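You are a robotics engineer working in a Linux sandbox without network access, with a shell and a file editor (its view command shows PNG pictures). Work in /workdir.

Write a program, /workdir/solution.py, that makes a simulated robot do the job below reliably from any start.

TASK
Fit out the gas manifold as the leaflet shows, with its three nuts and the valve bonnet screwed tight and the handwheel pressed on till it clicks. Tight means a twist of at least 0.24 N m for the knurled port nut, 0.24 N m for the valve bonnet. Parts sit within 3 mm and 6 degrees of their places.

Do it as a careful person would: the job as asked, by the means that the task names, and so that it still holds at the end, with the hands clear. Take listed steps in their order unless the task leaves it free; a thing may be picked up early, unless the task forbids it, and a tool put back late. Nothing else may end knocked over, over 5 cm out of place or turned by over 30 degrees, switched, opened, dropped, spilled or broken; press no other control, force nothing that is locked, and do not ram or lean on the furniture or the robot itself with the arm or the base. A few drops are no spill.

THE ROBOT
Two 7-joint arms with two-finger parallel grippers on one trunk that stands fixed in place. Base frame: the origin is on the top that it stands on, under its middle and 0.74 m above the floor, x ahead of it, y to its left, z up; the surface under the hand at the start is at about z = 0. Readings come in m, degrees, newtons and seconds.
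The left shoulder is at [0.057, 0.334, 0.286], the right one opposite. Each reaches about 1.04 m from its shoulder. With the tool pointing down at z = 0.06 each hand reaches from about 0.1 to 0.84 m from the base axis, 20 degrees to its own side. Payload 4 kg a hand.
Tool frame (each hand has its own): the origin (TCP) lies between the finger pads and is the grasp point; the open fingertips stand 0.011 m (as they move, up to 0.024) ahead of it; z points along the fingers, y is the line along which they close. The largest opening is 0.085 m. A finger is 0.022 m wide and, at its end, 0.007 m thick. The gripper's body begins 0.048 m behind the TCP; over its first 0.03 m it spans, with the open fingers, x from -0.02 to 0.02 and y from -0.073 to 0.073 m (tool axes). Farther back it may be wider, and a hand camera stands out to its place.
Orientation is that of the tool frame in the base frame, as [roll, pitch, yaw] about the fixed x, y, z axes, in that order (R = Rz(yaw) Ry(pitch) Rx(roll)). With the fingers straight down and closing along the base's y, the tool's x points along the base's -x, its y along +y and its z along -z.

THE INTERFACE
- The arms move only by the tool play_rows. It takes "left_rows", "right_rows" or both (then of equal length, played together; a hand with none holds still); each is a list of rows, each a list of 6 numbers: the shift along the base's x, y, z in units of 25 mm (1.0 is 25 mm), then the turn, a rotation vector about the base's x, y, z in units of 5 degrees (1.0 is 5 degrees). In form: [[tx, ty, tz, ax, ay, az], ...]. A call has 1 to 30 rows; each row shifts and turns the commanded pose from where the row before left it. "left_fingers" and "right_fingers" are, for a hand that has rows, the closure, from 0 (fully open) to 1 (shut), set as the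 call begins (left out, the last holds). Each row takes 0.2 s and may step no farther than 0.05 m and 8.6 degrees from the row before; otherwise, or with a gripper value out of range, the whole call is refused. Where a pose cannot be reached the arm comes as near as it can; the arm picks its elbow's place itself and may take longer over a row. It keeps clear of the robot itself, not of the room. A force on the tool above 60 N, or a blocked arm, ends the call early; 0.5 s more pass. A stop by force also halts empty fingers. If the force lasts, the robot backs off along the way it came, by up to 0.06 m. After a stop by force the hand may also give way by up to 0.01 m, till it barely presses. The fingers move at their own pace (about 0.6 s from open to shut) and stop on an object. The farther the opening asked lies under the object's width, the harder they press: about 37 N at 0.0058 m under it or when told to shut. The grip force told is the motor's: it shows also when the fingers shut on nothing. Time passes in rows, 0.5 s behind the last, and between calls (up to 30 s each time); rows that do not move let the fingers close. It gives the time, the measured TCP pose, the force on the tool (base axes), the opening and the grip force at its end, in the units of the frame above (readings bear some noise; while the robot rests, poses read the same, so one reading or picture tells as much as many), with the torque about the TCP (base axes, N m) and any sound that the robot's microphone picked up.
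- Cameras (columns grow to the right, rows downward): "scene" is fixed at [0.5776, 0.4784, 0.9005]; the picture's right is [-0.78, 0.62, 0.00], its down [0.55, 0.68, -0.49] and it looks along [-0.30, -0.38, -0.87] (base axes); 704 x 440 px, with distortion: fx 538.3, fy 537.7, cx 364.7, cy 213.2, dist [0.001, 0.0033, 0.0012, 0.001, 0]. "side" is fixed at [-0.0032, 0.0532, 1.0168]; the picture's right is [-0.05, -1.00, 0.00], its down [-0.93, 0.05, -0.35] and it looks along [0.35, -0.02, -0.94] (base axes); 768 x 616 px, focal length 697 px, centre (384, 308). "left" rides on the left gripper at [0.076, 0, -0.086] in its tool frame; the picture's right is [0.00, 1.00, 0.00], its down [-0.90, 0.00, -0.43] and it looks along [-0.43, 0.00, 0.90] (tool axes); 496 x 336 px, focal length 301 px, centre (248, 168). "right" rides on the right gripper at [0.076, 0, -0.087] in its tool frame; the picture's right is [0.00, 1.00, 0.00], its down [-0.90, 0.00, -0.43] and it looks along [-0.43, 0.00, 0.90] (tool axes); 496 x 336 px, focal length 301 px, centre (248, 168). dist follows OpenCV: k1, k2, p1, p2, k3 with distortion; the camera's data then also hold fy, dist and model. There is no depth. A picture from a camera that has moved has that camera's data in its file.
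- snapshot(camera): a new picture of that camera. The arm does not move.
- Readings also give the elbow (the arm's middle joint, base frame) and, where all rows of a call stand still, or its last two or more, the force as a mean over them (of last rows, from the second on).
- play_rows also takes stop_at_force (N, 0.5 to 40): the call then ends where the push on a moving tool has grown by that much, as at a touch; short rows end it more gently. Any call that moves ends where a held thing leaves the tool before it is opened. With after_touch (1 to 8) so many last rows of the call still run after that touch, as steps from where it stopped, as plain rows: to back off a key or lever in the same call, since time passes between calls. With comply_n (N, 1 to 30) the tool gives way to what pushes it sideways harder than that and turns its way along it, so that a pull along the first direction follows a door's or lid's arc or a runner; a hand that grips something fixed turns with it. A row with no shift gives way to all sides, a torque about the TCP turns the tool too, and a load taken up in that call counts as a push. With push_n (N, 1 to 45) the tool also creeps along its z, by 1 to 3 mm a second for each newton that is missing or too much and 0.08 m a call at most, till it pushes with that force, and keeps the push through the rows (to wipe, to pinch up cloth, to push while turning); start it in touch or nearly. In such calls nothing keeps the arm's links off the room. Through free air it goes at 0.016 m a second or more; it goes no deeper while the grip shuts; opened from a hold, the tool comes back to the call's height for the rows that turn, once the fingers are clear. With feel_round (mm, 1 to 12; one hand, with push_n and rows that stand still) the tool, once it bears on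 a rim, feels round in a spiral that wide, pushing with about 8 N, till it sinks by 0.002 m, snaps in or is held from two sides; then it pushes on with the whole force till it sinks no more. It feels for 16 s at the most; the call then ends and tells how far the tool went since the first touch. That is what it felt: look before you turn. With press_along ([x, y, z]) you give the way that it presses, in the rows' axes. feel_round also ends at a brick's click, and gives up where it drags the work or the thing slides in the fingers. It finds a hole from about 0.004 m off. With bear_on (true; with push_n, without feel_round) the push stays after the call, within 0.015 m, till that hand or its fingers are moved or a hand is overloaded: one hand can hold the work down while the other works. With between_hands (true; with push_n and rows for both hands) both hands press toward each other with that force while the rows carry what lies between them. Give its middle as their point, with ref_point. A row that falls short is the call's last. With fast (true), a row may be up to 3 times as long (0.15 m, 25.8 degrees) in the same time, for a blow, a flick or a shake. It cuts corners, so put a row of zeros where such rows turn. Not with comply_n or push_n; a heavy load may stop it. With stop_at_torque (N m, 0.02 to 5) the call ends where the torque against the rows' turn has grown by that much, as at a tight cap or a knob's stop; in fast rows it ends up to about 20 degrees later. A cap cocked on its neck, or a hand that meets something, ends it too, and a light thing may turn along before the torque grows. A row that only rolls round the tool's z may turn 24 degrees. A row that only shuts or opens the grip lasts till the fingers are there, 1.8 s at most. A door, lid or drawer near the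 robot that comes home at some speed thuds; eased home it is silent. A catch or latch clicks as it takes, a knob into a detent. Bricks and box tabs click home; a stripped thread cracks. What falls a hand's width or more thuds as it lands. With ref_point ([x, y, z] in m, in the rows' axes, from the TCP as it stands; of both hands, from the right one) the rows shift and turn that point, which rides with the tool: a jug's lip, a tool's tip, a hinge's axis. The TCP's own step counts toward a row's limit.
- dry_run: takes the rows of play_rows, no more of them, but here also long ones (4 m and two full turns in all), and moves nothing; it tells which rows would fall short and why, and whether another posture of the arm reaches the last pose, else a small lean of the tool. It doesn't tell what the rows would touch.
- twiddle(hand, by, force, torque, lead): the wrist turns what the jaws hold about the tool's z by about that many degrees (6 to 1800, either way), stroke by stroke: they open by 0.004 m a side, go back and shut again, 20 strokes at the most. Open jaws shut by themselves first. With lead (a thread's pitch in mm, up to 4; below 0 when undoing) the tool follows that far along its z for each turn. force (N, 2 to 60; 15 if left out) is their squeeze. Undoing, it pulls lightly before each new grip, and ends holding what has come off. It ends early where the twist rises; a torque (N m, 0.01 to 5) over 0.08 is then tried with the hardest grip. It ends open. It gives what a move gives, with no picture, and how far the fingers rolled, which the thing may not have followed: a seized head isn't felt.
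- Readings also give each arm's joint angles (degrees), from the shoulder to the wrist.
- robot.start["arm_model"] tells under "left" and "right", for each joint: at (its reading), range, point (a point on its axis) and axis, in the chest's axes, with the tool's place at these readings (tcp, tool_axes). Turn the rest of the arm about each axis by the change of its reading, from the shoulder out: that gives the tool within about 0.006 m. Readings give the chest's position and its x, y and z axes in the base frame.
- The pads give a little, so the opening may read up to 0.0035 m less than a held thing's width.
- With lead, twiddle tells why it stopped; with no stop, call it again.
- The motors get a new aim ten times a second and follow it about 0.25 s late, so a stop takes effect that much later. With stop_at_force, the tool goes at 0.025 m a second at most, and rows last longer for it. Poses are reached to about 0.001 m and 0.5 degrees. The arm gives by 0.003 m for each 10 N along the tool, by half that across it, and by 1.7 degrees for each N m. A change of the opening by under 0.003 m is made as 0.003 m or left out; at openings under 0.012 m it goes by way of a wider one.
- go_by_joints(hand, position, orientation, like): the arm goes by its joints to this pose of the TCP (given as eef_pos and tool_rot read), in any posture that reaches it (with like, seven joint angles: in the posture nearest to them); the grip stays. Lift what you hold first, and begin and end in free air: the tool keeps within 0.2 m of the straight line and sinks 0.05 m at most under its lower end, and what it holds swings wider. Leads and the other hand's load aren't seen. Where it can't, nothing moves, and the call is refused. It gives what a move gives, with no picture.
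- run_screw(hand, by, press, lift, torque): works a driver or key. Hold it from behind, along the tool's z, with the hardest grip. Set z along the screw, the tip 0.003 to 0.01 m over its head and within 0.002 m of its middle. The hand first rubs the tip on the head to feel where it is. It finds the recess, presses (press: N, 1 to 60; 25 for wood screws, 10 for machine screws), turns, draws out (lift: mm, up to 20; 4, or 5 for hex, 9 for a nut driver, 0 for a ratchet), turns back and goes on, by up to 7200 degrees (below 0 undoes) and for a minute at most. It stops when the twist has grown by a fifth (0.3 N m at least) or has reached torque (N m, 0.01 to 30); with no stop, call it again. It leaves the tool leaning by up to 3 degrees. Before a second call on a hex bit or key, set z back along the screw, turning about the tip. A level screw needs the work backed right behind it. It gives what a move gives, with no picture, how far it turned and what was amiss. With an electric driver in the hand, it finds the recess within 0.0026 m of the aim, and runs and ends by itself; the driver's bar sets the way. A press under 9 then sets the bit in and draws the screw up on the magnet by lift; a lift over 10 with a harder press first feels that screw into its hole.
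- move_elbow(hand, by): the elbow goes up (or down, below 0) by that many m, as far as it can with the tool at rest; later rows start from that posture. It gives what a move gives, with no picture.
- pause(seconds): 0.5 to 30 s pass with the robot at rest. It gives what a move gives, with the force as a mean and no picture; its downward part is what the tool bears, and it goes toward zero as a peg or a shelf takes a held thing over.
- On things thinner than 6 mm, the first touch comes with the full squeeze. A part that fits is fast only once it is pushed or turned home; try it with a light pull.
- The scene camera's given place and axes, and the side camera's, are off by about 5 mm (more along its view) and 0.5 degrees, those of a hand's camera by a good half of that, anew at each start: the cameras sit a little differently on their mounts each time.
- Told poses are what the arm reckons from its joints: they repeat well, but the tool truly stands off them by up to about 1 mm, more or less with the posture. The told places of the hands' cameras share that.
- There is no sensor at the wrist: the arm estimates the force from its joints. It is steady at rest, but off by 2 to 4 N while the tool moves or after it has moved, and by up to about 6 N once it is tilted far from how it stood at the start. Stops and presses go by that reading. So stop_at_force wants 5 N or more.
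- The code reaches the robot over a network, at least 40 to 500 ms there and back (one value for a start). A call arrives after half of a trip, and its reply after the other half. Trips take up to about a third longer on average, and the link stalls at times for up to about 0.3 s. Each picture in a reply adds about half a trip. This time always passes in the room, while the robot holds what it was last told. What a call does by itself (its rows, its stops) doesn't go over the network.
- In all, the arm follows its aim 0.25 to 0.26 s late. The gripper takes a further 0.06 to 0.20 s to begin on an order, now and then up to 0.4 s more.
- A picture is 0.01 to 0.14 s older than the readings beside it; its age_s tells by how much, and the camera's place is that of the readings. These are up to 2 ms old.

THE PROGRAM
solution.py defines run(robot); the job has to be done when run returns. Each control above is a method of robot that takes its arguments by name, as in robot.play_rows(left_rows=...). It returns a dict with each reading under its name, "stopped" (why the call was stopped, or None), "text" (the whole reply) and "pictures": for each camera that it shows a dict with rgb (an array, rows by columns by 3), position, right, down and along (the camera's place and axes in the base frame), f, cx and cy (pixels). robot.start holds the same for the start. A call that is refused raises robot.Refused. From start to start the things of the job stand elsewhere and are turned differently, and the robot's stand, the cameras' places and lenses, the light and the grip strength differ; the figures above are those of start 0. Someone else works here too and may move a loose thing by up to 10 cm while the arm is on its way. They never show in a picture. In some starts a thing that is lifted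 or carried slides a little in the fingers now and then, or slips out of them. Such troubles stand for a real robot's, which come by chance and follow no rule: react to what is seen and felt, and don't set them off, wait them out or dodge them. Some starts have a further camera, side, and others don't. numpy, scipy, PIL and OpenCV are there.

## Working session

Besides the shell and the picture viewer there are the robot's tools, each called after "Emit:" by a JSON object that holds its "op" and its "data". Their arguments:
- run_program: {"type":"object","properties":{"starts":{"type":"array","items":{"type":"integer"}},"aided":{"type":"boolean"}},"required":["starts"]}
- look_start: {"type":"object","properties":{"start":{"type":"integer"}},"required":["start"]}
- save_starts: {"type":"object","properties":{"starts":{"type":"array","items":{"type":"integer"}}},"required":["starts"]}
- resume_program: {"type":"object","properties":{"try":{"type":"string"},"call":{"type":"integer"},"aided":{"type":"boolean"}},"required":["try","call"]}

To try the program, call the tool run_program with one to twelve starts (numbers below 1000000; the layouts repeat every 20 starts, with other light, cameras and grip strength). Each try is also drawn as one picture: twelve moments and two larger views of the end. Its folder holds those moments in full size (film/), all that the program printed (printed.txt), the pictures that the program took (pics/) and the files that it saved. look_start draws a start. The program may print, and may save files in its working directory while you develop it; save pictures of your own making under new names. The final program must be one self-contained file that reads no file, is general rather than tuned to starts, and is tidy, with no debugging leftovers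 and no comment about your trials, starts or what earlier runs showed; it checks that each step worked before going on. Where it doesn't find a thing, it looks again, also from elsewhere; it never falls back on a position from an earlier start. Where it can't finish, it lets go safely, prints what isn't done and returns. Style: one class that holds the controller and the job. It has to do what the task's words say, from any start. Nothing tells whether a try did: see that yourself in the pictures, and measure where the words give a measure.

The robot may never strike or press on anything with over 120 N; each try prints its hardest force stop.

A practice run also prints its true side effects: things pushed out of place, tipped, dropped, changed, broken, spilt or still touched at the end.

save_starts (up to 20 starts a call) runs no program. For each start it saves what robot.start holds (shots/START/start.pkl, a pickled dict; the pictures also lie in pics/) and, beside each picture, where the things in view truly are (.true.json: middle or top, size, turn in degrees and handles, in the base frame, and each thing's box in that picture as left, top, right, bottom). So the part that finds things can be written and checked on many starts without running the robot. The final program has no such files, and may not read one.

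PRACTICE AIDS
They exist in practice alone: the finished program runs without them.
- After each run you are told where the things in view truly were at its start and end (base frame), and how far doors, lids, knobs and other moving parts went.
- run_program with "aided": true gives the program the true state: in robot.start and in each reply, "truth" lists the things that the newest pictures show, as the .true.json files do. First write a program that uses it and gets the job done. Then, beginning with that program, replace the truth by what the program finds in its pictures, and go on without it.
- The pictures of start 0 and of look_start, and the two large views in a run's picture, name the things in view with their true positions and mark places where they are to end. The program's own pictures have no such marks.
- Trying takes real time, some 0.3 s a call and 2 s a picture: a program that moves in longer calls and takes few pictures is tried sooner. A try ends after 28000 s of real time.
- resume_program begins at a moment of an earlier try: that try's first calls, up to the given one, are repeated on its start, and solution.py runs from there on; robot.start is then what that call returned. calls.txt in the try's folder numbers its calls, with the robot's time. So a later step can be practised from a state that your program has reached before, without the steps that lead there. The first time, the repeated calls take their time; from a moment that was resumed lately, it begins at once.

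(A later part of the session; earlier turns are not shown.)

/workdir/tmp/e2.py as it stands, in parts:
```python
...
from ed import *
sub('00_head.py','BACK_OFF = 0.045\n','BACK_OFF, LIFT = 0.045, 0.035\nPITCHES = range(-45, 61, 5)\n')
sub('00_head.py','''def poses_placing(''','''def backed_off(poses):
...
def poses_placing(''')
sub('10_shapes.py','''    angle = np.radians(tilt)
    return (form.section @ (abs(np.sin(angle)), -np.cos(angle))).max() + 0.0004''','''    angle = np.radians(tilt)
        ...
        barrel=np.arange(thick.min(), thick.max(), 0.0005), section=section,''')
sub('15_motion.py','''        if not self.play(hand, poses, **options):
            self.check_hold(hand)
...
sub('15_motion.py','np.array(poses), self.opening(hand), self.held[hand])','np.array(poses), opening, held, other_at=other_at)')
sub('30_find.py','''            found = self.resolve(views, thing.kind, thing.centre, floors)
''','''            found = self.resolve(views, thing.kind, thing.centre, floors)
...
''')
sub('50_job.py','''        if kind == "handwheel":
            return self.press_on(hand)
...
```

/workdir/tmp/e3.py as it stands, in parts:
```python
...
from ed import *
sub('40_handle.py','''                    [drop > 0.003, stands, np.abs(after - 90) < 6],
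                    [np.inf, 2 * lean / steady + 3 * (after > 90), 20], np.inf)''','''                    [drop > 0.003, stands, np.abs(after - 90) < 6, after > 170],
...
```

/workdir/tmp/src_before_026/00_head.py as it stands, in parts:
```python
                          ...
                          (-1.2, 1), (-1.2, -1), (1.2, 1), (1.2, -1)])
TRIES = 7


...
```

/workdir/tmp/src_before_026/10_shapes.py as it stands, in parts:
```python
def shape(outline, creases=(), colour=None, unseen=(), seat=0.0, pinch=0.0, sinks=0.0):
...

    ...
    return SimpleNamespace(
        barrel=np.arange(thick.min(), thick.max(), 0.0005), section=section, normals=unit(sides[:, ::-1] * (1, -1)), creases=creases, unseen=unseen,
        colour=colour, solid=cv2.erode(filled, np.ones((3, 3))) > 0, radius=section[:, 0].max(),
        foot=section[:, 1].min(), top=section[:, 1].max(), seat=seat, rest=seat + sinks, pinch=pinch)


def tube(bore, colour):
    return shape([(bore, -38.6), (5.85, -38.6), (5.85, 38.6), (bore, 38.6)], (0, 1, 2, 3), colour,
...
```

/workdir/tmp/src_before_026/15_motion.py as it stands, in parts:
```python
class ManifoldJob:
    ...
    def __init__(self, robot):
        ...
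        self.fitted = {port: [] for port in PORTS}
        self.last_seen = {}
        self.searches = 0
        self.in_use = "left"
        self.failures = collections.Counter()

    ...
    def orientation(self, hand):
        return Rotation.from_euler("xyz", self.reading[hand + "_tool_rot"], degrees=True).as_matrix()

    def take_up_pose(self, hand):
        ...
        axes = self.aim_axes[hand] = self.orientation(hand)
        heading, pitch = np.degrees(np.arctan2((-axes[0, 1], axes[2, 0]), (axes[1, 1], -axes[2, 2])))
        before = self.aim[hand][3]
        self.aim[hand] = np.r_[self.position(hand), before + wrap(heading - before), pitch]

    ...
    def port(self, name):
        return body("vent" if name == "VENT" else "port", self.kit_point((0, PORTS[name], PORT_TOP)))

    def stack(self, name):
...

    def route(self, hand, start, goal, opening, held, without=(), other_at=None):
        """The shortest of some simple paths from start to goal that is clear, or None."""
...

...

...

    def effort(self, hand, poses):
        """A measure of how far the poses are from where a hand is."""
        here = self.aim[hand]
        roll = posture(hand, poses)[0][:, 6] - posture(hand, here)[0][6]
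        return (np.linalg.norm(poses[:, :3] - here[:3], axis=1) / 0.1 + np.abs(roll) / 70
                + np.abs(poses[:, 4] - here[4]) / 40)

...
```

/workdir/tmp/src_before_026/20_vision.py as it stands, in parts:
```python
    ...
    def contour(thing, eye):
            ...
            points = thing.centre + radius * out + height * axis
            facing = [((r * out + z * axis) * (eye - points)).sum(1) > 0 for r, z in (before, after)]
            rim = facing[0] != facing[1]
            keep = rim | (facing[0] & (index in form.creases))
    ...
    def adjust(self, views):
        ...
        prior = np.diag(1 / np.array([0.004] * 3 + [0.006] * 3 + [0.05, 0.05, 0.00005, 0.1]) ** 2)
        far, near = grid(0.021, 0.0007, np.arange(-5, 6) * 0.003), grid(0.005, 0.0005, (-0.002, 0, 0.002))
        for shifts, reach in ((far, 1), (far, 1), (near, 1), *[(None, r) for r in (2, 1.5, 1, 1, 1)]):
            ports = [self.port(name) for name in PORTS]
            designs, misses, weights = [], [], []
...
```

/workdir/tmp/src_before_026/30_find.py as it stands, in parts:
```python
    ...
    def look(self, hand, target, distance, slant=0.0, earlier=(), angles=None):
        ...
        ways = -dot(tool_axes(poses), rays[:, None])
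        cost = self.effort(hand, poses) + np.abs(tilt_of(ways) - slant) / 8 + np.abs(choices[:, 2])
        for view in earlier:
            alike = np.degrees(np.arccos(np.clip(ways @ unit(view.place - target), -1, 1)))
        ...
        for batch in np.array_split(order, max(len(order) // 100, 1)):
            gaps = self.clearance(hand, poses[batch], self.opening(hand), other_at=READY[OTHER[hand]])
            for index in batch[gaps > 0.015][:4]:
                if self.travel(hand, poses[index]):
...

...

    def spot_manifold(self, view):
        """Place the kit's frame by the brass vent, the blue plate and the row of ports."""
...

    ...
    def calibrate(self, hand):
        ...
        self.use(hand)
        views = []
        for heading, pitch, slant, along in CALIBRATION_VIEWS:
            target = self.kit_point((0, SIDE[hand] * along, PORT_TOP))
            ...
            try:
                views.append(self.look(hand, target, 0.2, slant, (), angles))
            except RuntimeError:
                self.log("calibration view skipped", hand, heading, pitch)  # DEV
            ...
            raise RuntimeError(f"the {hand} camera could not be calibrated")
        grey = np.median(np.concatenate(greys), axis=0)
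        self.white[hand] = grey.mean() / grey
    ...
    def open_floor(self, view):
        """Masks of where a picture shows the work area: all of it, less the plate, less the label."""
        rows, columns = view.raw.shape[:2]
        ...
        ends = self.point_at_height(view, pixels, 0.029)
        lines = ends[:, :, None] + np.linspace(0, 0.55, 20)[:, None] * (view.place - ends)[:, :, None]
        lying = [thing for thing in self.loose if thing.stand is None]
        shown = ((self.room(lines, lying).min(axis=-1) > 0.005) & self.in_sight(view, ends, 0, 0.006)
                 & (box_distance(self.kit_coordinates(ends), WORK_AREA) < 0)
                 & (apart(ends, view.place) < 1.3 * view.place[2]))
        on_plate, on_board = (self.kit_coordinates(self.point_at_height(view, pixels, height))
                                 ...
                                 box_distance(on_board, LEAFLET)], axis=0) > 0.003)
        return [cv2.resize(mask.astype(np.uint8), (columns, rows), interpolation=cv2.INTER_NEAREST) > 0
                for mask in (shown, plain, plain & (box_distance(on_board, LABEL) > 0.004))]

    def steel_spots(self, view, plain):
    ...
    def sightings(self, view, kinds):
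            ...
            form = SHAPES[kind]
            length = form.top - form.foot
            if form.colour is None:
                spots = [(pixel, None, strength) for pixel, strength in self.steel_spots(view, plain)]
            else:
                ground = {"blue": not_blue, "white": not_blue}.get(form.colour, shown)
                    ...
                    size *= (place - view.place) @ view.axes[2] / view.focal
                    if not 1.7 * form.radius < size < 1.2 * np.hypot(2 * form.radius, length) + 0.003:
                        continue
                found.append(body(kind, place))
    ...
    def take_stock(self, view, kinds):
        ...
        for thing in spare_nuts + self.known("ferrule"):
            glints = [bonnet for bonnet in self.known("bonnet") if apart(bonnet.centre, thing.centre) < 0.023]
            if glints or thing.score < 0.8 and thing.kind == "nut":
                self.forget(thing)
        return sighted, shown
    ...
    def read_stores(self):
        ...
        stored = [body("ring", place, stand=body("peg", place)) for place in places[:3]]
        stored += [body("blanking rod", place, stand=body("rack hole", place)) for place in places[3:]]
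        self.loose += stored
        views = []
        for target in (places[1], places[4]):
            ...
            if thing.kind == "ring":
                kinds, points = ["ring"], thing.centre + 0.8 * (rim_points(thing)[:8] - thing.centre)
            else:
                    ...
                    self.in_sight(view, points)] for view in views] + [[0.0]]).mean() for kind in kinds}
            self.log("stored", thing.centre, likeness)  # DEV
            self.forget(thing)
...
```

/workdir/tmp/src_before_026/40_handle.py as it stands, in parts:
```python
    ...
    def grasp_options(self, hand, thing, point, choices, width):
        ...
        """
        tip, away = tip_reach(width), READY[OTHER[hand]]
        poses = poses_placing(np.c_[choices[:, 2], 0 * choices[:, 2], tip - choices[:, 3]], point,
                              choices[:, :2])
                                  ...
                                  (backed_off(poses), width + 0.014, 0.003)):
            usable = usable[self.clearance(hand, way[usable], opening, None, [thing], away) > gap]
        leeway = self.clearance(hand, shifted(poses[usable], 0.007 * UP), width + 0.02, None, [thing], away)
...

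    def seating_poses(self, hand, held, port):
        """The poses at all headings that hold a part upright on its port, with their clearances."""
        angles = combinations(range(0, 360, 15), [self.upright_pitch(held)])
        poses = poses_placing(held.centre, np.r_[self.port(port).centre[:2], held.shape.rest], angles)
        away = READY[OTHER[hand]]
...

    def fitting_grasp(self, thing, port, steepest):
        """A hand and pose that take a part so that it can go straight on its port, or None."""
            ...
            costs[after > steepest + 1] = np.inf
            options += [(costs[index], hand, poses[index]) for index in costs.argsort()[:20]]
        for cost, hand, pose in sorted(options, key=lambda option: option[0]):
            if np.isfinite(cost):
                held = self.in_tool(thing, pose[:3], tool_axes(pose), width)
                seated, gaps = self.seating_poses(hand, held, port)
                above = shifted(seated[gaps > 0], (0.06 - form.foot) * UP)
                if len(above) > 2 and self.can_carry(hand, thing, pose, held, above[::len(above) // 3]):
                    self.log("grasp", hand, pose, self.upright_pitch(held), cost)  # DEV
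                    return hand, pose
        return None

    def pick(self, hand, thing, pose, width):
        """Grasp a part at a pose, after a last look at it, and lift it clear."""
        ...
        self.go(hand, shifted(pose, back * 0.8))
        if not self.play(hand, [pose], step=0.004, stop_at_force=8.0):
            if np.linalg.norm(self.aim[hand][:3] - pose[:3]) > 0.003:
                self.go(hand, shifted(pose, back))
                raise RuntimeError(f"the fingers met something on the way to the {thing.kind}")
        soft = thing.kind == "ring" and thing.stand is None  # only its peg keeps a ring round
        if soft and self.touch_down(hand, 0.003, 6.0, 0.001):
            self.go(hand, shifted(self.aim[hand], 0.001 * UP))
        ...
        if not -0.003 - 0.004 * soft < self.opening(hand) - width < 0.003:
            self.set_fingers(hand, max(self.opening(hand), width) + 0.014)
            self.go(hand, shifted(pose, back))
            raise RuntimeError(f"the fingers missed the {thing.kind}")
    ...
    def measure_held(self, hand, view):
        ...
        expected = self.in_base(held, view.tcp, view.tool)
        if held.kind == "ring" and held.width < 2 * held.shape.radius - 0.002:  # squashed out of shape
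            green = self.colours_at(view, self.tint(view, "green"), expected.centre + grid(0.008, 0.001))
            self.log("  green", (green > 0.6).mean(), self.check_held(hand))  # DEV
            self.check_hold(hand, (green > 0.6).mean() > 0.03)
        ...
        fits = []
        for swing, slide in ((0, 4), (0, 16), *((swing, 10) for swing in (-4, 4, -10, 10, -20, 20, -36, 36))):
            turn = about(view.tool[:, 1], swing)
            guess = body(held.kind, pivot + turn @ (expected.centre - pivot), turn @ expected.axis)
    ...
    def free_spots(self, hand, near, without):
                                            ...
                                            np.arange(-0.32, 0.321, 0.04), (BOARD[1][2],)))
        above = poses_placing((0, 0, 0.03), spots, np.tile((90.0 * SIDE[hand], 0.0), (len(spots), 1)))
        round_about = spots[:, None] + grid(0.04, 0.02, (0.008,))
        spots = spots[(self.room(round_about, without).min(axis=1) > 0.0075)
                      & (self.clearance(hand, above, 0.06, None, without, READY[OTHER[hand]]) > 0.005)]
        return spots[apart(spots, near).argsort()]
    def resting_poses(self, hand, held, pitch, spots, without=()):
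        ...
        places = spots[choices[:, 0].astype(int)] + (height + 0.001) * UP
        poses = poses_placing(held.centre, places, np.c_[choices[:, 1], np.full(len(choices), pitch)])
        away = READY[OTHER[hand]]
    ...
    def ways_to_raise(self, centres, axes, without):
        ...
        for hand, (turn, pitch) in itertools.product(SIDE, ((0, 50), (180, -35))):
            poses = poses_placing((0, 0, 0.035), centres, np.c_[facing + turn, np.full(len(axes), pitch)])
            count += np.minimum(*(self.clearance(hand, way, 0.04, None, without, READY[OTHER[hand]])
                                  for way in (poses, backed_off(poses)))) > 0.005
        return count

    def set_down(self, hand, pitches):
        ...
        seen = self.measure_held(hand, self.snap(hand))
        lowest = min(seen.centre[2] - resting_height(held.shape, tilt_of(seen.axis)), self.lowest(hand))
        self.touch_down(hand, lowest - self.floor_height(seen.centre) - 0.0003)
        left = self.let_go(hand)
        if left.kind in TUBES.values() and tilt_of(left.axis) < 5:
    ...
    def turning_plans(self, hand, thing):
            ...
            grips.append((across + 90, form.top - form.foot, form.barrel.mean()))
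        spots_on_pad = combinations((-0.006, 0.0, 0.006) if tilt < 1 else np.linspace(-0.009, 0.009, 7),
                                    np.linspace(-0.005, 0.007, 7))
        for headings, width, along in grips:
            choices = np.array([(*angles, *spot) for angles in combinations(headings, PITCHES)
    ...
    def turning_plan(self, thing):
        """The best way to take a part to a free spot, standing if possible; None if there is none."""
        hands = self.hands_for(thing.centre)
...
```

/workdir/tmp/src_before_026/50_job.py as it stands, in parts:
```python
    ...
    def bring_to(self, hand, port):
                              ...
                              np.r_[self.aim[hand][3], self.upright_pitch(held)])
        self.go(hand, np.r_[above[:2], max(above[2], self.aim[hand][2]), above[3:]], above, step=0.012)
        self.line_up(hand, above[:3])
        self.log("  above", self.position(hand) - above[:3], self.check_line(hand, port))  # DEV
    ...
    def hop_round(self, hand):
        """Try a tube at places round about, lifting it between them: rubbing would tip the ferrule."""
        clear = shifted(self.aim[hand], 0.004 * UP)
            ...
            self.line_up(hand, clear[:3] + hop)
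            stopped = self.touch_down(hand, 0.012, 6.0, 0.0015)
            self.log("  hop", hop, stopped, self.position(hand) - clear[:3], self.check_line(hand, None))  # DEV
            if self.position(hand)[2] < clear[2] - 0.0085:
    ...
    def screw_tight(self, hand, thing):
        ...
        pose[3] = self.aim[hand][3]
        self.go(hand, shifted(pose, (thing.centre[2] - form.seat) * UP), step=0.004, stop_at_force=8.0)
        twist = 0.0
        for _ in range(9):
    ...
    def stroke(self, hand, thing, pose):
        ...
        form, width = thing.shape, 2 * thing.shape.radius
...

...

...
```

```bash
cd /workdir; cat > e26.py <<'EOF'
from ed import *
# ---- shapes
sub('10_shapes.py','''        barrel=np.arange(thick.min(), thick.max(), 0.0005), section=section, normals=unit(sides[:, ::-1] * (1, -1)), creases=creases, unseen=unseen,
        colour=colour, solid=cv2.erode(filled, np.ones((3, 3))) > 0, radius=section[:, 0].max(),
        foot=section[:, 1].min(), top=section[:, 1].max(), seat=seat, rest=seat + sinks, pinch=pinch)
''','''        section=section, normals=unit(sides[:, ::-1] * (1, -1)), creases=creases, unseen=unseen,
        colour=colour, solid=cv2.erode(filled, np.ones((3, 3))) > 0,
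        radius=section[:, 0].max(), foot=section[:, 1].min(), top=section[:, 1].max(),
        barrel=np.arange(thick.min(), thick.max(), 0.0005),
        seat=seat, rest=seat + sinks, pinch=pinch)
''')
# ---- motion
M='15_motion.py'
sub(M,'''        self.last_seen = {}
''','''        self.last_seen = {}
        self.failed_grasps = []
''')
sub(M,'''        return Rotation.from_euler("xyz", self.reading[hand + "_tool_rot"], degrees=True).as_matrix()
''','''        angles = self.reading[hand + "_tool_rot"]
        return Rotation.from_euler("xyz", angles, degrees=True).as_matrix()
''')
sub(M,'''        heading, pitch = np.degrees(np.arctan2((-axes[0, 1], axes[2, 0]), (axes[1, 1], -axes[2, 2])))
''','''        heading = np.degrees(np.arctan2(-axes[0, 1], axes[1, 1]))
        pitch = np.degrees(np.arctan2(axes[2, 0], -axes[2, 2]))
''')
sub(M,'''        return body("vent" if name == "VENT" else "port", self.kit_point((0, PORTS[name], PORT_TOP)))
''','''        place = self.kit_point((0, PORTS[name], PORT_TOP))
        return body("vent" if name == "VENT" else "port", place)
''')
cut(M,'    def route(self','    def effort(','''    def leeway(self, hand, poses, opening, without=()):
        """The clearance that an empty hand has once the other is parked."""
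        return self.clearance(hand, poses, opening, None, without, READY[OTHER[hand]])

    @staticmethod
    def simple_paths(hand, start, goal):
        """Paths that rise, cross over and come down again, the shortest first."""
        def raised(pose, height):
            return np.r_[pose[:2], max(pose[2], height), pose[3:]]

        def length(path):
            legs = np.diff(path, axis=0) * (1, 1, 1, 0.003, 0.003)
            return np.linalg.norm(legs, axis=1).sum() + 0.02 * len(path)

        paths = []
        for turns, height in itertools.product((0, 360, -360), (0.0, 0.09, 0.13, 0.17, 0.21, 0.25)):
            end = np.r_[goal[:3], start[3] + wrap(goal[3] - start[3]) + turns, goal[4]]
            rise, drop, middle = raised(start, height), raised(end, height), (start + end) / 2
            outward = unit((middle[:3] - SHOULDER[hand]) * (1, 1, 0))
            detour = np.r_[SHOULDER[hand][:2] + 0.36 * outward[:2], max(height, 0.13), middle[3], 0]
            for vias in ([], [detour], [np.r_[drop[:3], rise[3:]]], [np.r_[rise[:3], drop[3:]]]):
                path = [start]
                for pose in (rise, *vias, drop, end):
                    if np.abs(pose - path[-1]).max() > 1e-6:
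                        path.append(pose)
                paths.append(path)
        return sorted(paths, key=length)

    def route(self, hand, start, goal, opening, held, without=(), other_at=None):
        """A clear path from start to goal, or None.

        The room that it has to leave grows with the distance from its ends.  Failing such a path,
        it may rise or sink close beside something.
        """
        def gaps(poses):
            return self.clearance(hand, np.array(poses), opening, held, without, other_at)

        start_gap, goal_gap = gaps([start, goal])
        if goal_gap < 0:
            return None
        narrow = None
        for path in self.simple_paths(hand, start, goal):
            poses = np.concatenate([[start]] + [between(*leg, 0.008, 5.0)
                                                for leg in zip(path, path[1:])])
            from_start, from_goal = (np.linalg.norm(poses[:, :3] - end[:3], axis=1)
                                     for end in (start, goal))
            margins = [np.minimum(start_gap + 0.2 * from_start, goal_gap + 0.2 * from_goal),
                       np.minimum(min(start_gap, 0.004) + 0.2 * apart(poses, start),
                                  min(goal_gap, 0.004) + 0.2 * apart(poses, goal))]
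            needed = np.minimum(np.array(margins) - 0.001, 0.015)
            leaving = (from_start < 0.03) & (np.abs(poses[:, 3:] - start[3:]).max(axis=1) < 12)
            needed = np.where(leaving, -1 if start_gap < 0 else needed, np.maximum(needed, 0))
            roomy, passable = (gaps(poses) >= needed).all(axis=1)
            if roomy:
                return path[1:] or [start]
            if passable and narrow is None:
                narrow = path[1:]
        return narrow

''')
# ---- vision
V='20_vision.py'
sub(V,'''            facing = [((r * out + z * axis) * (eye - points)).sum(1) > 0 for r, z in (before, after)]
''','''            facing = [dot(r * out + z * axis, eye - points) > 0 for r, z in (before, after)]
''')
sub(V,'''        far, near = grid(0.021, 0.0007, np.arange(-5, 6) * 0.003), grid(0.005, 0.0005, (-0.002, 0, 0.002))
        for shifts, reach in ((far, 1), (far, 1), (near, 1), *[(None, r) for r in (2, 1.5, 1, 1, 1)]):
''','''        far = grid(0.021, 0.0007, np.arange(-5, 6) * 0.003)
        near = grid(0.005, 0.0005, (-0.002, 0, 0.002))
        rounds = [(far, 1), (far, 1), (near, 1)] + [(None, reach) for reach in (2, 1.5, 1, 1, 1)]
        for shifts, reach in rounds:
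''')
# ---- find
F='30_find.py'
sub(F,'''            gaps = self.clearance(hand, poses[batch], self.opening(hand), other_at=READY[OTHER[hand]])
''','''            gaps = self.leeway(hand, poses[batch], self.opening(hand))
''')
cut(F,'''            try:
                views.append(self.look(hand, target, 0.2, slant, (), angles))''','        grey = np.median','''            with contextlib.suppress(RuntimeError):
                views.append(self.look(hand, target, 0.2, slant, (), angles))
        self.log("calibration views", len(views))  # DEV
        if len(views) < 3:
            raise RuntimeError(f"the {hand} camera could not be calibrated")
        board = self.kit_point(combinations((-0.1, -0.08, 0.08), np.linspace(-0.2, 0.2, 21),
                                            (BOARD[1][2],)))
        greys = [self.colours_at(view, view.raw, board)[self.in_sight(view, board)]
                 for view in views]
''')
sub(F,'''"""Masks of where a picture shows the work area: all of it, less the plate, less the label."""''','''"""Masks of the work area in a picture: all that shows, less the plate, less the label."""''')
sub(F,'''        lines = ends[:, :, None] + np.linspace(0, 0.55, 20)[:, None] * (view.place - ends)[:, :, None]
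''','''        lines = np.linspace(ends, ends + 0.55 * (view.place - ends), 20, axis=2)
''')
sub(F,'''        shown = ((self.room(lines, lying).min(axis=-1) > 0.005) & self.in_sight(view, ends, 0, 0.006)
''','''        shown = ((self.room(lines, lying).min(axis=-1) > 0.005)
                 & self.in_sight(view, ends, 0, 0.006)
''')
sub(F,'''        return [cv2.resize(mask.astype(np.uint8), (columns, rows), interpolation=cv2.INTER_NEAREST) > 0
                for mask in (shown, plain, plain & (box_distance(on_board, LABEL) > 0.004))]
''','''        masks = (shown, plain, plain & (box_distance(on_board, LABEL) > 0.004))
        return [np.kron(mask, np.ones((4, 4), bool)) for mask in masks]
''')
sub(F,'''                spots = [(pixel, None, strength) for pixel, strength in self.steel_spots(view, plain)]
''','''                spots = [(pixel, None, score) for pixel, score in self.steel_spots(view, plain)]
''')
sub(F,'''                    if not 1.7 * form.radius < size < 1.2 * np.hypot(2 * form.radius, length) + 0.003:
''','''                    if not 1.7 * form.radius < size < 1.2 * diagonal + 0.003:
''')
sub(F,'''            length = form.top - form.foot
''','''            length = form.top - form.foot
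            diagonal = np.hypot(2 * form.radius, length)
''')
sub(F,'''            glints = [bonnet for bonnet in self.known("bonnet") if apart(bonnet.centre, thing.centre) < 0.023]
            if glints or thing.score < 0.8 and thing.kind == "nut":
''','''            on_bonnet = any(apart(bonnet.centre, thing.centre) < 0.023
                            for bonnet in self.known("bonnet"))
            if on_bonnet or (thing.kind == "nut" and thing.score < 0.8):
''')
sub(F,'''        stored += [body("blanking rod", place, stand=body("rack hole", place)) for place in places[3:]]
''','''        stored += [body("blanking rod", place, stand=body("rack hole", place))
                   for place in places[3:]]
''')
cut(F,'''                kinds, points = ["ring"], thing.centre + 0.8''','            self.log("stored"','''                kinds, offsets = ["ring"], 0.8 * (rim_points(thing)[:8] - thing.centre)
            else:
                kinds, offsets = TUBES.values(), np.outer(np.linspace(-0.01, 0.03, 9), UP)
            likeness = {kind: self.likeness(views, kind, thing.centre + offsets) for kind in kinds}
''')
sub(F,'''    def spot_manifold(self, view):''','''    def likeness(self, views, kind, points):
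        """How much the points that show have the colour of a kind of part, from 0 to 1."""
        tints = [self.colours_at(view, self.tint(view, SHAPES[kind].colour), points)[
            self.in_sight(view, points)] for view in views]
        return np.concatenate(tints + [[0.0]]).mean()

    def spot_manifold(self, view):''')
# ---- handle
H='40_handle.py'
sub(H,'''        tip, away = tip_reach(width), READY[OTHER[hand]]
''','''        tip = tip_reach(width)
''')
cut(H,'''            usable = usable[self.clearance(hand, way[usable]''','    def seating_poses','''            usable = usable[self.leeway(hand, way[usable], opening, [thing]) > gap]
        spare = self.leeway(hand, shifted(poses[usable], 0.007 * UP), width + 0.02, [thing])
        costs = np.full(len(poses), np.inf)
        lacks = (0.008 - spare, 0.008 - gripped[usable], 3 * (0.004 - depths[usable].max(axis=1)))
        costs[usable] = (400 * np.maximum(lacks, 0).sum(axis=0) + 100 * np.abs(choices[usable, 2])
                         + np.abs(choices[usable, 1]) / 40)
        failed = sum((apart(poses, pose) < 0.02) & (np.abs(wrap(poses[:, 3] - pose[3])) < 25)
                     & (np.abs(poses[:, 4] - pose[4]) < 12) for pose in self.failed_grasps)
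        return poses, costs + np.where(failed > 1, np.inf, 8 * failed)

    def can_carry(self, hand, thing, grasp, held, goals):
        """Whether there is a way to a grasp on a thing, and from it to one of the goals."""
        away, near, lifted = READY[OTHER[hand]], backed_off(grasp), shifted(grasp, LIFT * UP)
        return (len(goals) > 0
                and self.route(hand, self.aim[hand], near, held.width + 0.014, None, (), away)
                and any(self.route(hand, lifted, goal, held.width, held, [thing], away)
                        for goal in goals))

''')
cut(H,'''        poses = poses_placing(held.centre, np.r_[self.port(port)''','    def fitting_grasp','''        place = np.r_[self.port(port).centre[:2], held.shape.rest]
        poses = poses_placing(held.centre, place, angles)
        return poses, np.minimum(self.leeway(hand, poses, held.width) + 0.001,
                                 self.leeway(hand, poses, held.width + 0.012, self.stack(port)))

''')
cut(H,'''            options += [(costs[index], hand, poses[index])''','    def pick(','''            options += [(costs[index], hand, poses[index]) for index in costs.argsort()[:20]
                        if np.isfinite(costs[index])]
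        for _, hand, pose in sorted(options, key=lambda option: option[0]):
            held = self.in_tool(thing, pose[:3], tool_axes(pose), width)
            seated, gaps = self.seating_poses(hand, held, port)
            above = shifted(seated[gaps > 0], (0.06 - form.foot) * UP)
            if len(above) > 2 and self.can_carry(hand, thing, pose, held, above[::len(above) // 3]):
                self.log("grasp", hand, pose, self.upright_pitch(held), _)  # DEV
                return hand, pose
        return None

''')
sub(H,'''        if not self.play(hand, [pose], step=0.004, stop_at_force=8.0):
            if np.linalg.norm(self.aim[hand][:3] - pose[:3]) > 0.003:
                self.go(hand, shifted(pose, back))
                raise RuntimeError(f"the fingers met something on the way to the {thing.kind}")
''','''        self.play(hand, [pose], step=0.004, stop_at_force=8.0)
        if np.linalg.norm(self.aim[hand][:3] - pose[:3]) > 0.003:
            self.failed_grasps.append(pose)
            self.go(hand, shifted(pose, back))
            raise RuntimeError(f"the fingers met something on the way to the {thing.kind}")
''')
sub(H,'''            self.set_fingers(hand, max(self.opening(hand), width) + 0.014)
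''','''            self.failed_grasps.append(pose)
            self.set_fingers(hand, max(self.opening(hand), width) + 0.014)
''')
sub(H,'''        if held.kind == "ring" and held.width < 2 * held.shape.radius - 0.002:  # squashed out of shape
            green = self.colours_at(view, self.tint(view, "green"), expected.centre + grid(0.008, 0.001))
''','''        if held.kind == "ring" and held.width < 2 * held.shape.radius - 0.002:  # it is squashed
            points = expected.centre + grid(0.008, 0.001)
            green = self.colours_at(view, self.tint(view, "green"), points)
''')
sub(H,'''        for swing, slide in ((0, 4), (0, 16), *((swing, 10) for swing in (-4, 4, -10, 10, -20, 20, -36, 36))):
''','''        for swing, slide in SLIPS:
''')
sub('00_head.py','''TRIES = 7
''','''# How far a held part is sought from where it was grasped: its swing and its slide in mm.
SLIPS = ((0, 4), (0, 16), *itertools.product((-4, 4, -10, 10, -20, 20, -36, 36), (10,)))
TRIES = 7
''')
sub(H,'''        above = poses_placing((0, 0, 0.03), spots, np.tile((90.0 * SIDE[hand], 0.0), (len(spots), 1)))
''','''        angles = np.tile((90.0 * SIDE[hand], 0.0), (len(spots), 1))
        above = poses_placing((0, 0, 0.03), spots, angles)
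''')
sub(H,'''(self.clearance(hand, above, 0.06, None, without, READY[OTHER[hand]]) > 0.005)]''','''(self.leeway(hand, above, 0.06, without) > 0.005)]''')
cut(H,'''        poses = poses_placing(held.centre, places, np.c_''','        cost = self.effort(hand, poses)\n        if len(poses)','''        angles = np.c_[choices[:, 1], np.full(len(choices), pitch)]
        poses = poses_placing(held.centre, places, angles)
        poses = poses[self.leeway(hand, poses, held.width, without) > 0.0005]
        for way in (backed_off, lambda poses: shifted(poses, 0.03 * UP)):
            poses = poses[self.leeway(hand, way(poses), held.width + 0.014, without) > 0.012]
''')
cut(H,'''            poses = poses_placing((0, 0, 0.035), centres''','        return count','''            angles = np.c_[facing + turn, np.full(len(axes), pitch)]
            poses = poses_placing((0, 0, 0.035), centres, angles)
            count += np.minimum(self.leeway(hand, poses, 0.04, without),
                                self.leeway(hand, backed_off(poses), 0.04, without)) > 0.005
''')
sub(H,'''        lowest = min(seen.centre[2] - resting_height(held.shape, tilt_of(seen.axis)), self.lowest(hand))
        self.touch_down(hand, lowest - self.floor_height(seen.centre) - 0.0003)
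''','''        underside = seen.centre[2] - resting_height(held.shape, tilt_of(seen.axis))
        lowest = min(underside, self.lowest(hand))
        self.touch_down(hand, lowest - self.floor_height(seen.centre) - 0.0003)
''')
sub(H,'''        spots_on_pad = combinations((-0.006, 0.0, 0.006) if tilt < 1 else np.linspace(-0.009, 0.009, 7),
                                    np.linspace(-0.005, 0.007, 7))
''','''        off_middle = (-0.006, 0.0, 0.006) if tilt < 1 else np.linspace(-0.009, 0.009, 7)
        spots_on_pad = combinations(off_middle, np.linspace(-0.005, 0.007, 7))
''')
sub(H,'''"""The best way to take a part to a free spot, standing if possible; None if there is none."""''','''"""The best way to take a part to a free spot, standing if possible, or None."""''')
# ---- job
J='50_job.py'
sub(J,'''        self.go(hand, np.r_[above[:2], max(above[2], self.aim[hand][2]), above[3:]], above, step=0.012)
''','''        across = np.r_[above[:2], max(above[2], self.aim[hand][2]), above[3:]]
        self.go(hand, across, above, step=0.012)
''')
sub(J,'''"""Try a tube at places round about, lifting it between them: rubbing would tip the ferrule."""''','''"""Try a tube at places round about, lifted between them so as not to tip the ferrule."""''')
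sub(J,'''            stopped = self.touch_down(hand, 0.012, 6.0, 0.0015)
            self.log("  hop", hop, stopped, self''','''            self.touch_down(hand, 0.012, 6.0, 0.0015)
            self.log("  hop", hop, self''')
sub(J,'''        self.go(hand, shifted(pose, (thing.centre[2] - form.seat) * UP), step=0.004, stop_at_force=8.0)
''','''        loose = thing.centre[2] - form.seat
        self.go(hand, shifted(pose, loose * UP), step=0.004, stop_at_force=8.0)
''')
sub(J,'''"""Turn a threaded part by one full roll of the wrist, in a light grip that slips at the end."""''','''"""Turn a threaded part by a roll of the wrist, in a light grip that slips at the end."""''')
sub(J,'''        thing.centre[2] = max(form.seat, thing.centre[2] - (form.rest - form.seat) * STROKE / THREAD_TURN)
''','''        sunk = (form.rest - form.seat) * STROKE / THREAD_TURN
        thing.centre[2] = max(form.seat, thing.centre[2] - sunk)
''')
sub(J,'''"""A slow turn with the hardest grip, which slips at a safe twist; gives the twist reached."""''','''"""A slow turn with the hardest grip, which slips at a safe twist; gives that twist."""''')
sub(J,'''"""Look at the part last put on a port; gives whether it shows, and whether it sits right."""''','''"""Look at the part last put on a port: whether it shows, and whether it sits right."""''')
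cut(J,'''        views = []
        for slant in slants:''','        self.log("verify"','''        target, views = expected.centre + thing.shape.top * UP / 2, []
        for slant in slants:
            views.append(self.look(hand, target, 0.17, slant, views))
        shifts = grid(reach, 0.0005, np.arange(-4, 8) * 0.001)
        rough = body(kind, expected.centre + self.best_shift(views, [expected], shifts, beneath)[0])
        found = self.refine(views, rough, 0.002, 0.6 * tilt_limit, beneath)
        aside = (found.centre - expected.centre) * (1, 1, 0)
        high = found.centre[2] - thing.shape.seat
''')
sub(J,'''                self.held[hand] = self.in_tool(thing, self.position(hand), tool_axes(pose), self.opening(hand))
''','''                self.held[hand] = self.in_tool(thing, self.position(hand), tool_axes(pose),
                                               self.opening(hand))
''')
sub(J,'''            if self.clearance(hand, self.aim[hand][None], self.opening(hand), self.held[hand])[0] < 0.01:
                self.play(hand, [shifted(self.aim[hand], 0.04 * UP)], step=0.004, stop_at_force=15.0)
''','''            here = self.aim[hand]
            if self.clearance(hand, here[None], self.opening(hand), self.held[hand])[0] < 0.01:
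                self.play(hand, [shifted(here, 0.04 * UP)], step=0.004, stop_at_force=15.0)
''')
EOF
python e26.py && python build.py final && awk 'length>100{print FNR": "length": "$0}' solution.py; cat off.py | head -40; python -c "
import numpy as np
print(np.kron(np.array([[True,False]]),np.ones((4,4),bool)).dtype)"
```

```text
1801 lines
from tools import *
import sys,time,types,copy
np.set_printoptions(precision=4,suppress=True,linewidth=200)
exec(compile(''.join(open(f).read() for f in sorted(glob.glob('/workdir/src/*.py'))),'joined','exec'))
ManifoldJob.log=lambda s,*a: print(*a) if s.verbose else None
for n in ('keep','check','check_held','check_line'): setattr(ManifoldJob,n,lambda s,*a:'')
def records(run):
    out=[]
    with open(sorted(glob.glob(f'/workdir/runs/{run}*/views.pkl'),key=len)[0],'rb') as f:
        while True:
            try: out.append(pickle.load(f))
            except EOFError: return out
def job(rec,verbose=True):
    j=ManifoldJob.__new__(ManifoldJob); s=copy.deepcopy(rec['state']); j.verbose=verbose
    for k in ('mount','white','kit_origin','kit_yaw','aim'): setattr(j,k,s[k])
    j.loose=[]
    for k,c,a,st,sc in s['loose']:
        j.loose.append(body(k,c,a,st and body(*st))); j.loose[-1].score=sc
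    j.fitted={p:[body(*t) for t in v] for p,v in s['fitted'].items()}
    j.held={}
    for h,v in s['held'].items():
        j.held[h]=v and body(*v[:3])
        if v: j.held[h].width=v[3]
    j.reading={h+'_opening':rec['opening'] if h==rec['hand'] else 0.085 for h in SIDE}; j.last_seen={}; j.searches=0
    return j
def view(j,rec):
    pic=dict(rec['pic'],rgb=cv2.imdecode(rec['jpg'],1))
    tcp=np.array(pic['position'])-np.array([pic[k] for k in ('right','down','along')]).T@CAMERA_AXES@CAMERA_PLACE
    j.robot=types.SimpleNamespace(snapshot=lambda camera:{'pictures':{camera:pic}}); j.reading[rec['hand']+'_eef_pos']=rec.get('tcp',tcp); j.reading[rec['hand']+'_opening']=rec['opening']
    return j.snap(rec['hand'])
def overlay(j,view,things,size=80,k=4,centre=None):
    u,v=j.project(view,things[0].centre if centre is None else centre); u,v=int(u),int(v)
    im=cv2.getRectSubPix(np.clip(view.raw,0,255).astype(np.uint8),(size+1,size+1),(u,v)); im=cv2.resize(im,None,fx=k,fy=k,interpolation=cv2.INTER_CUBIC)
    for t in things:
        P,_,_,o=j.contour(t,view.place); s=j.in_sight(view,P)
        for q,oo in zip(j.project(view,P[s]),o[s]):
            x,y=((q-(u,v)+size/2+0.5)*k-0.5).round().astype(int)
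            if 0<=x<im.shape[1]-1 and 0<=y<im.shape[0]-1: im[y:y+2,x:x+2]=(255,0,255) if oo else (0,255,255)
    return im
def full(j,view,things=(),boxes=(),text=''):
bool
```

```bash
cd /workdir; python - <<'EOF'
from ed import *
sub('30_find.py','''        return [np.kron(mask, np.ones((4, 4), bool)) for mask in masks]
''','''        return [cv2.resize(np.uint8(mask), (columns, rows), interpolation=cv2.INTER_NEAREST) > 0
                for mask in masks]
''')
sub('/workdir/off.py',"j.last_seen={};","j.last_seen={}; j.failed_grasps=[];")
EOF
python t10.py 2>&1 | cut -c1-120 | grep -E "=====|->|Error|Trace|grasp"; python - <<'EOF'
import os; os.chdir('/workdir')
import sys; sys.path.insert(0,'/workdir')
from off import *
R=records('021_start'+sorted(glob.glob('runs/021_*'))[0].split('start')[1])
for r in R[15:19]:
    j=job(r,False); v=view(j,r); print([(t.kind,t.centre.round(3).tolist()) for t in j.sightings(v,SCATTERED)[0]])
EOF
python build.py
```

```text
===== poppet
grasp right [  0.4046  -0.2102   0.0525 340.       0.    ] 0.0 2.486660439542569
 -> True 0.6
===== bonnet
grasp right [  0.4446  -0.2502   0.0383 330.       0.    ] 0.0 2.395820628859504
 -> True 0.7
===== handwheel
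grasp right [  0.3646  -0.2502   0.0367 340.       0.    ] 0.0 2.3522701561818615
 -> True 0.6
===== nut
grasp right [  0.2475  -0.2849   0.0366 240.     -15.    ] -15.000000000000002 12.643832587139368
 -> True 0.1
===== nut
grasp right [  0.2475  -0.2849   0.0366 240.     -15.    ] -15.000000000000002 12.643832587139368
 -> True 0.1
===== ferrule
grasp right [  0.4046  -0.2102   0.0393 340.       0.    ] 0.0 2.5732624427911794
 -> True 0.5
===== copper pipe
grasp left [  0.2179   0.0526   0.0367 240.     -35.    ] 54.99999999999999 30.531378506280177
 -> True 1.3
===== copper pipe
grasp right [  0.2537   0.0145   0.0367 250.     -35.    ] 55.0 30.907582292767984
 -> True 2.3
===== ring
grasp left [  0.2449   0.1099   0.0347 350.       0.    ] 0.0 7.2336309657078335
 -> True 0.1
[('ferrule', [0.195, 0.353, 0.017]), ('nut', [0.213, 0.416, 0.022])]
[('ferrule', [0.192, 0.352, 0.017]), ('nut', [0.208, 0.416, 0.022])]
[('nut', [0.527, 0.417, 0.022])]
[('ferrule', [0.193, 0.125, 0.017]), ('ferrule', [0.293, -0.034, 0.017]), ('nut', [0.187, 0.019, 0.022])]
1900 lines
```

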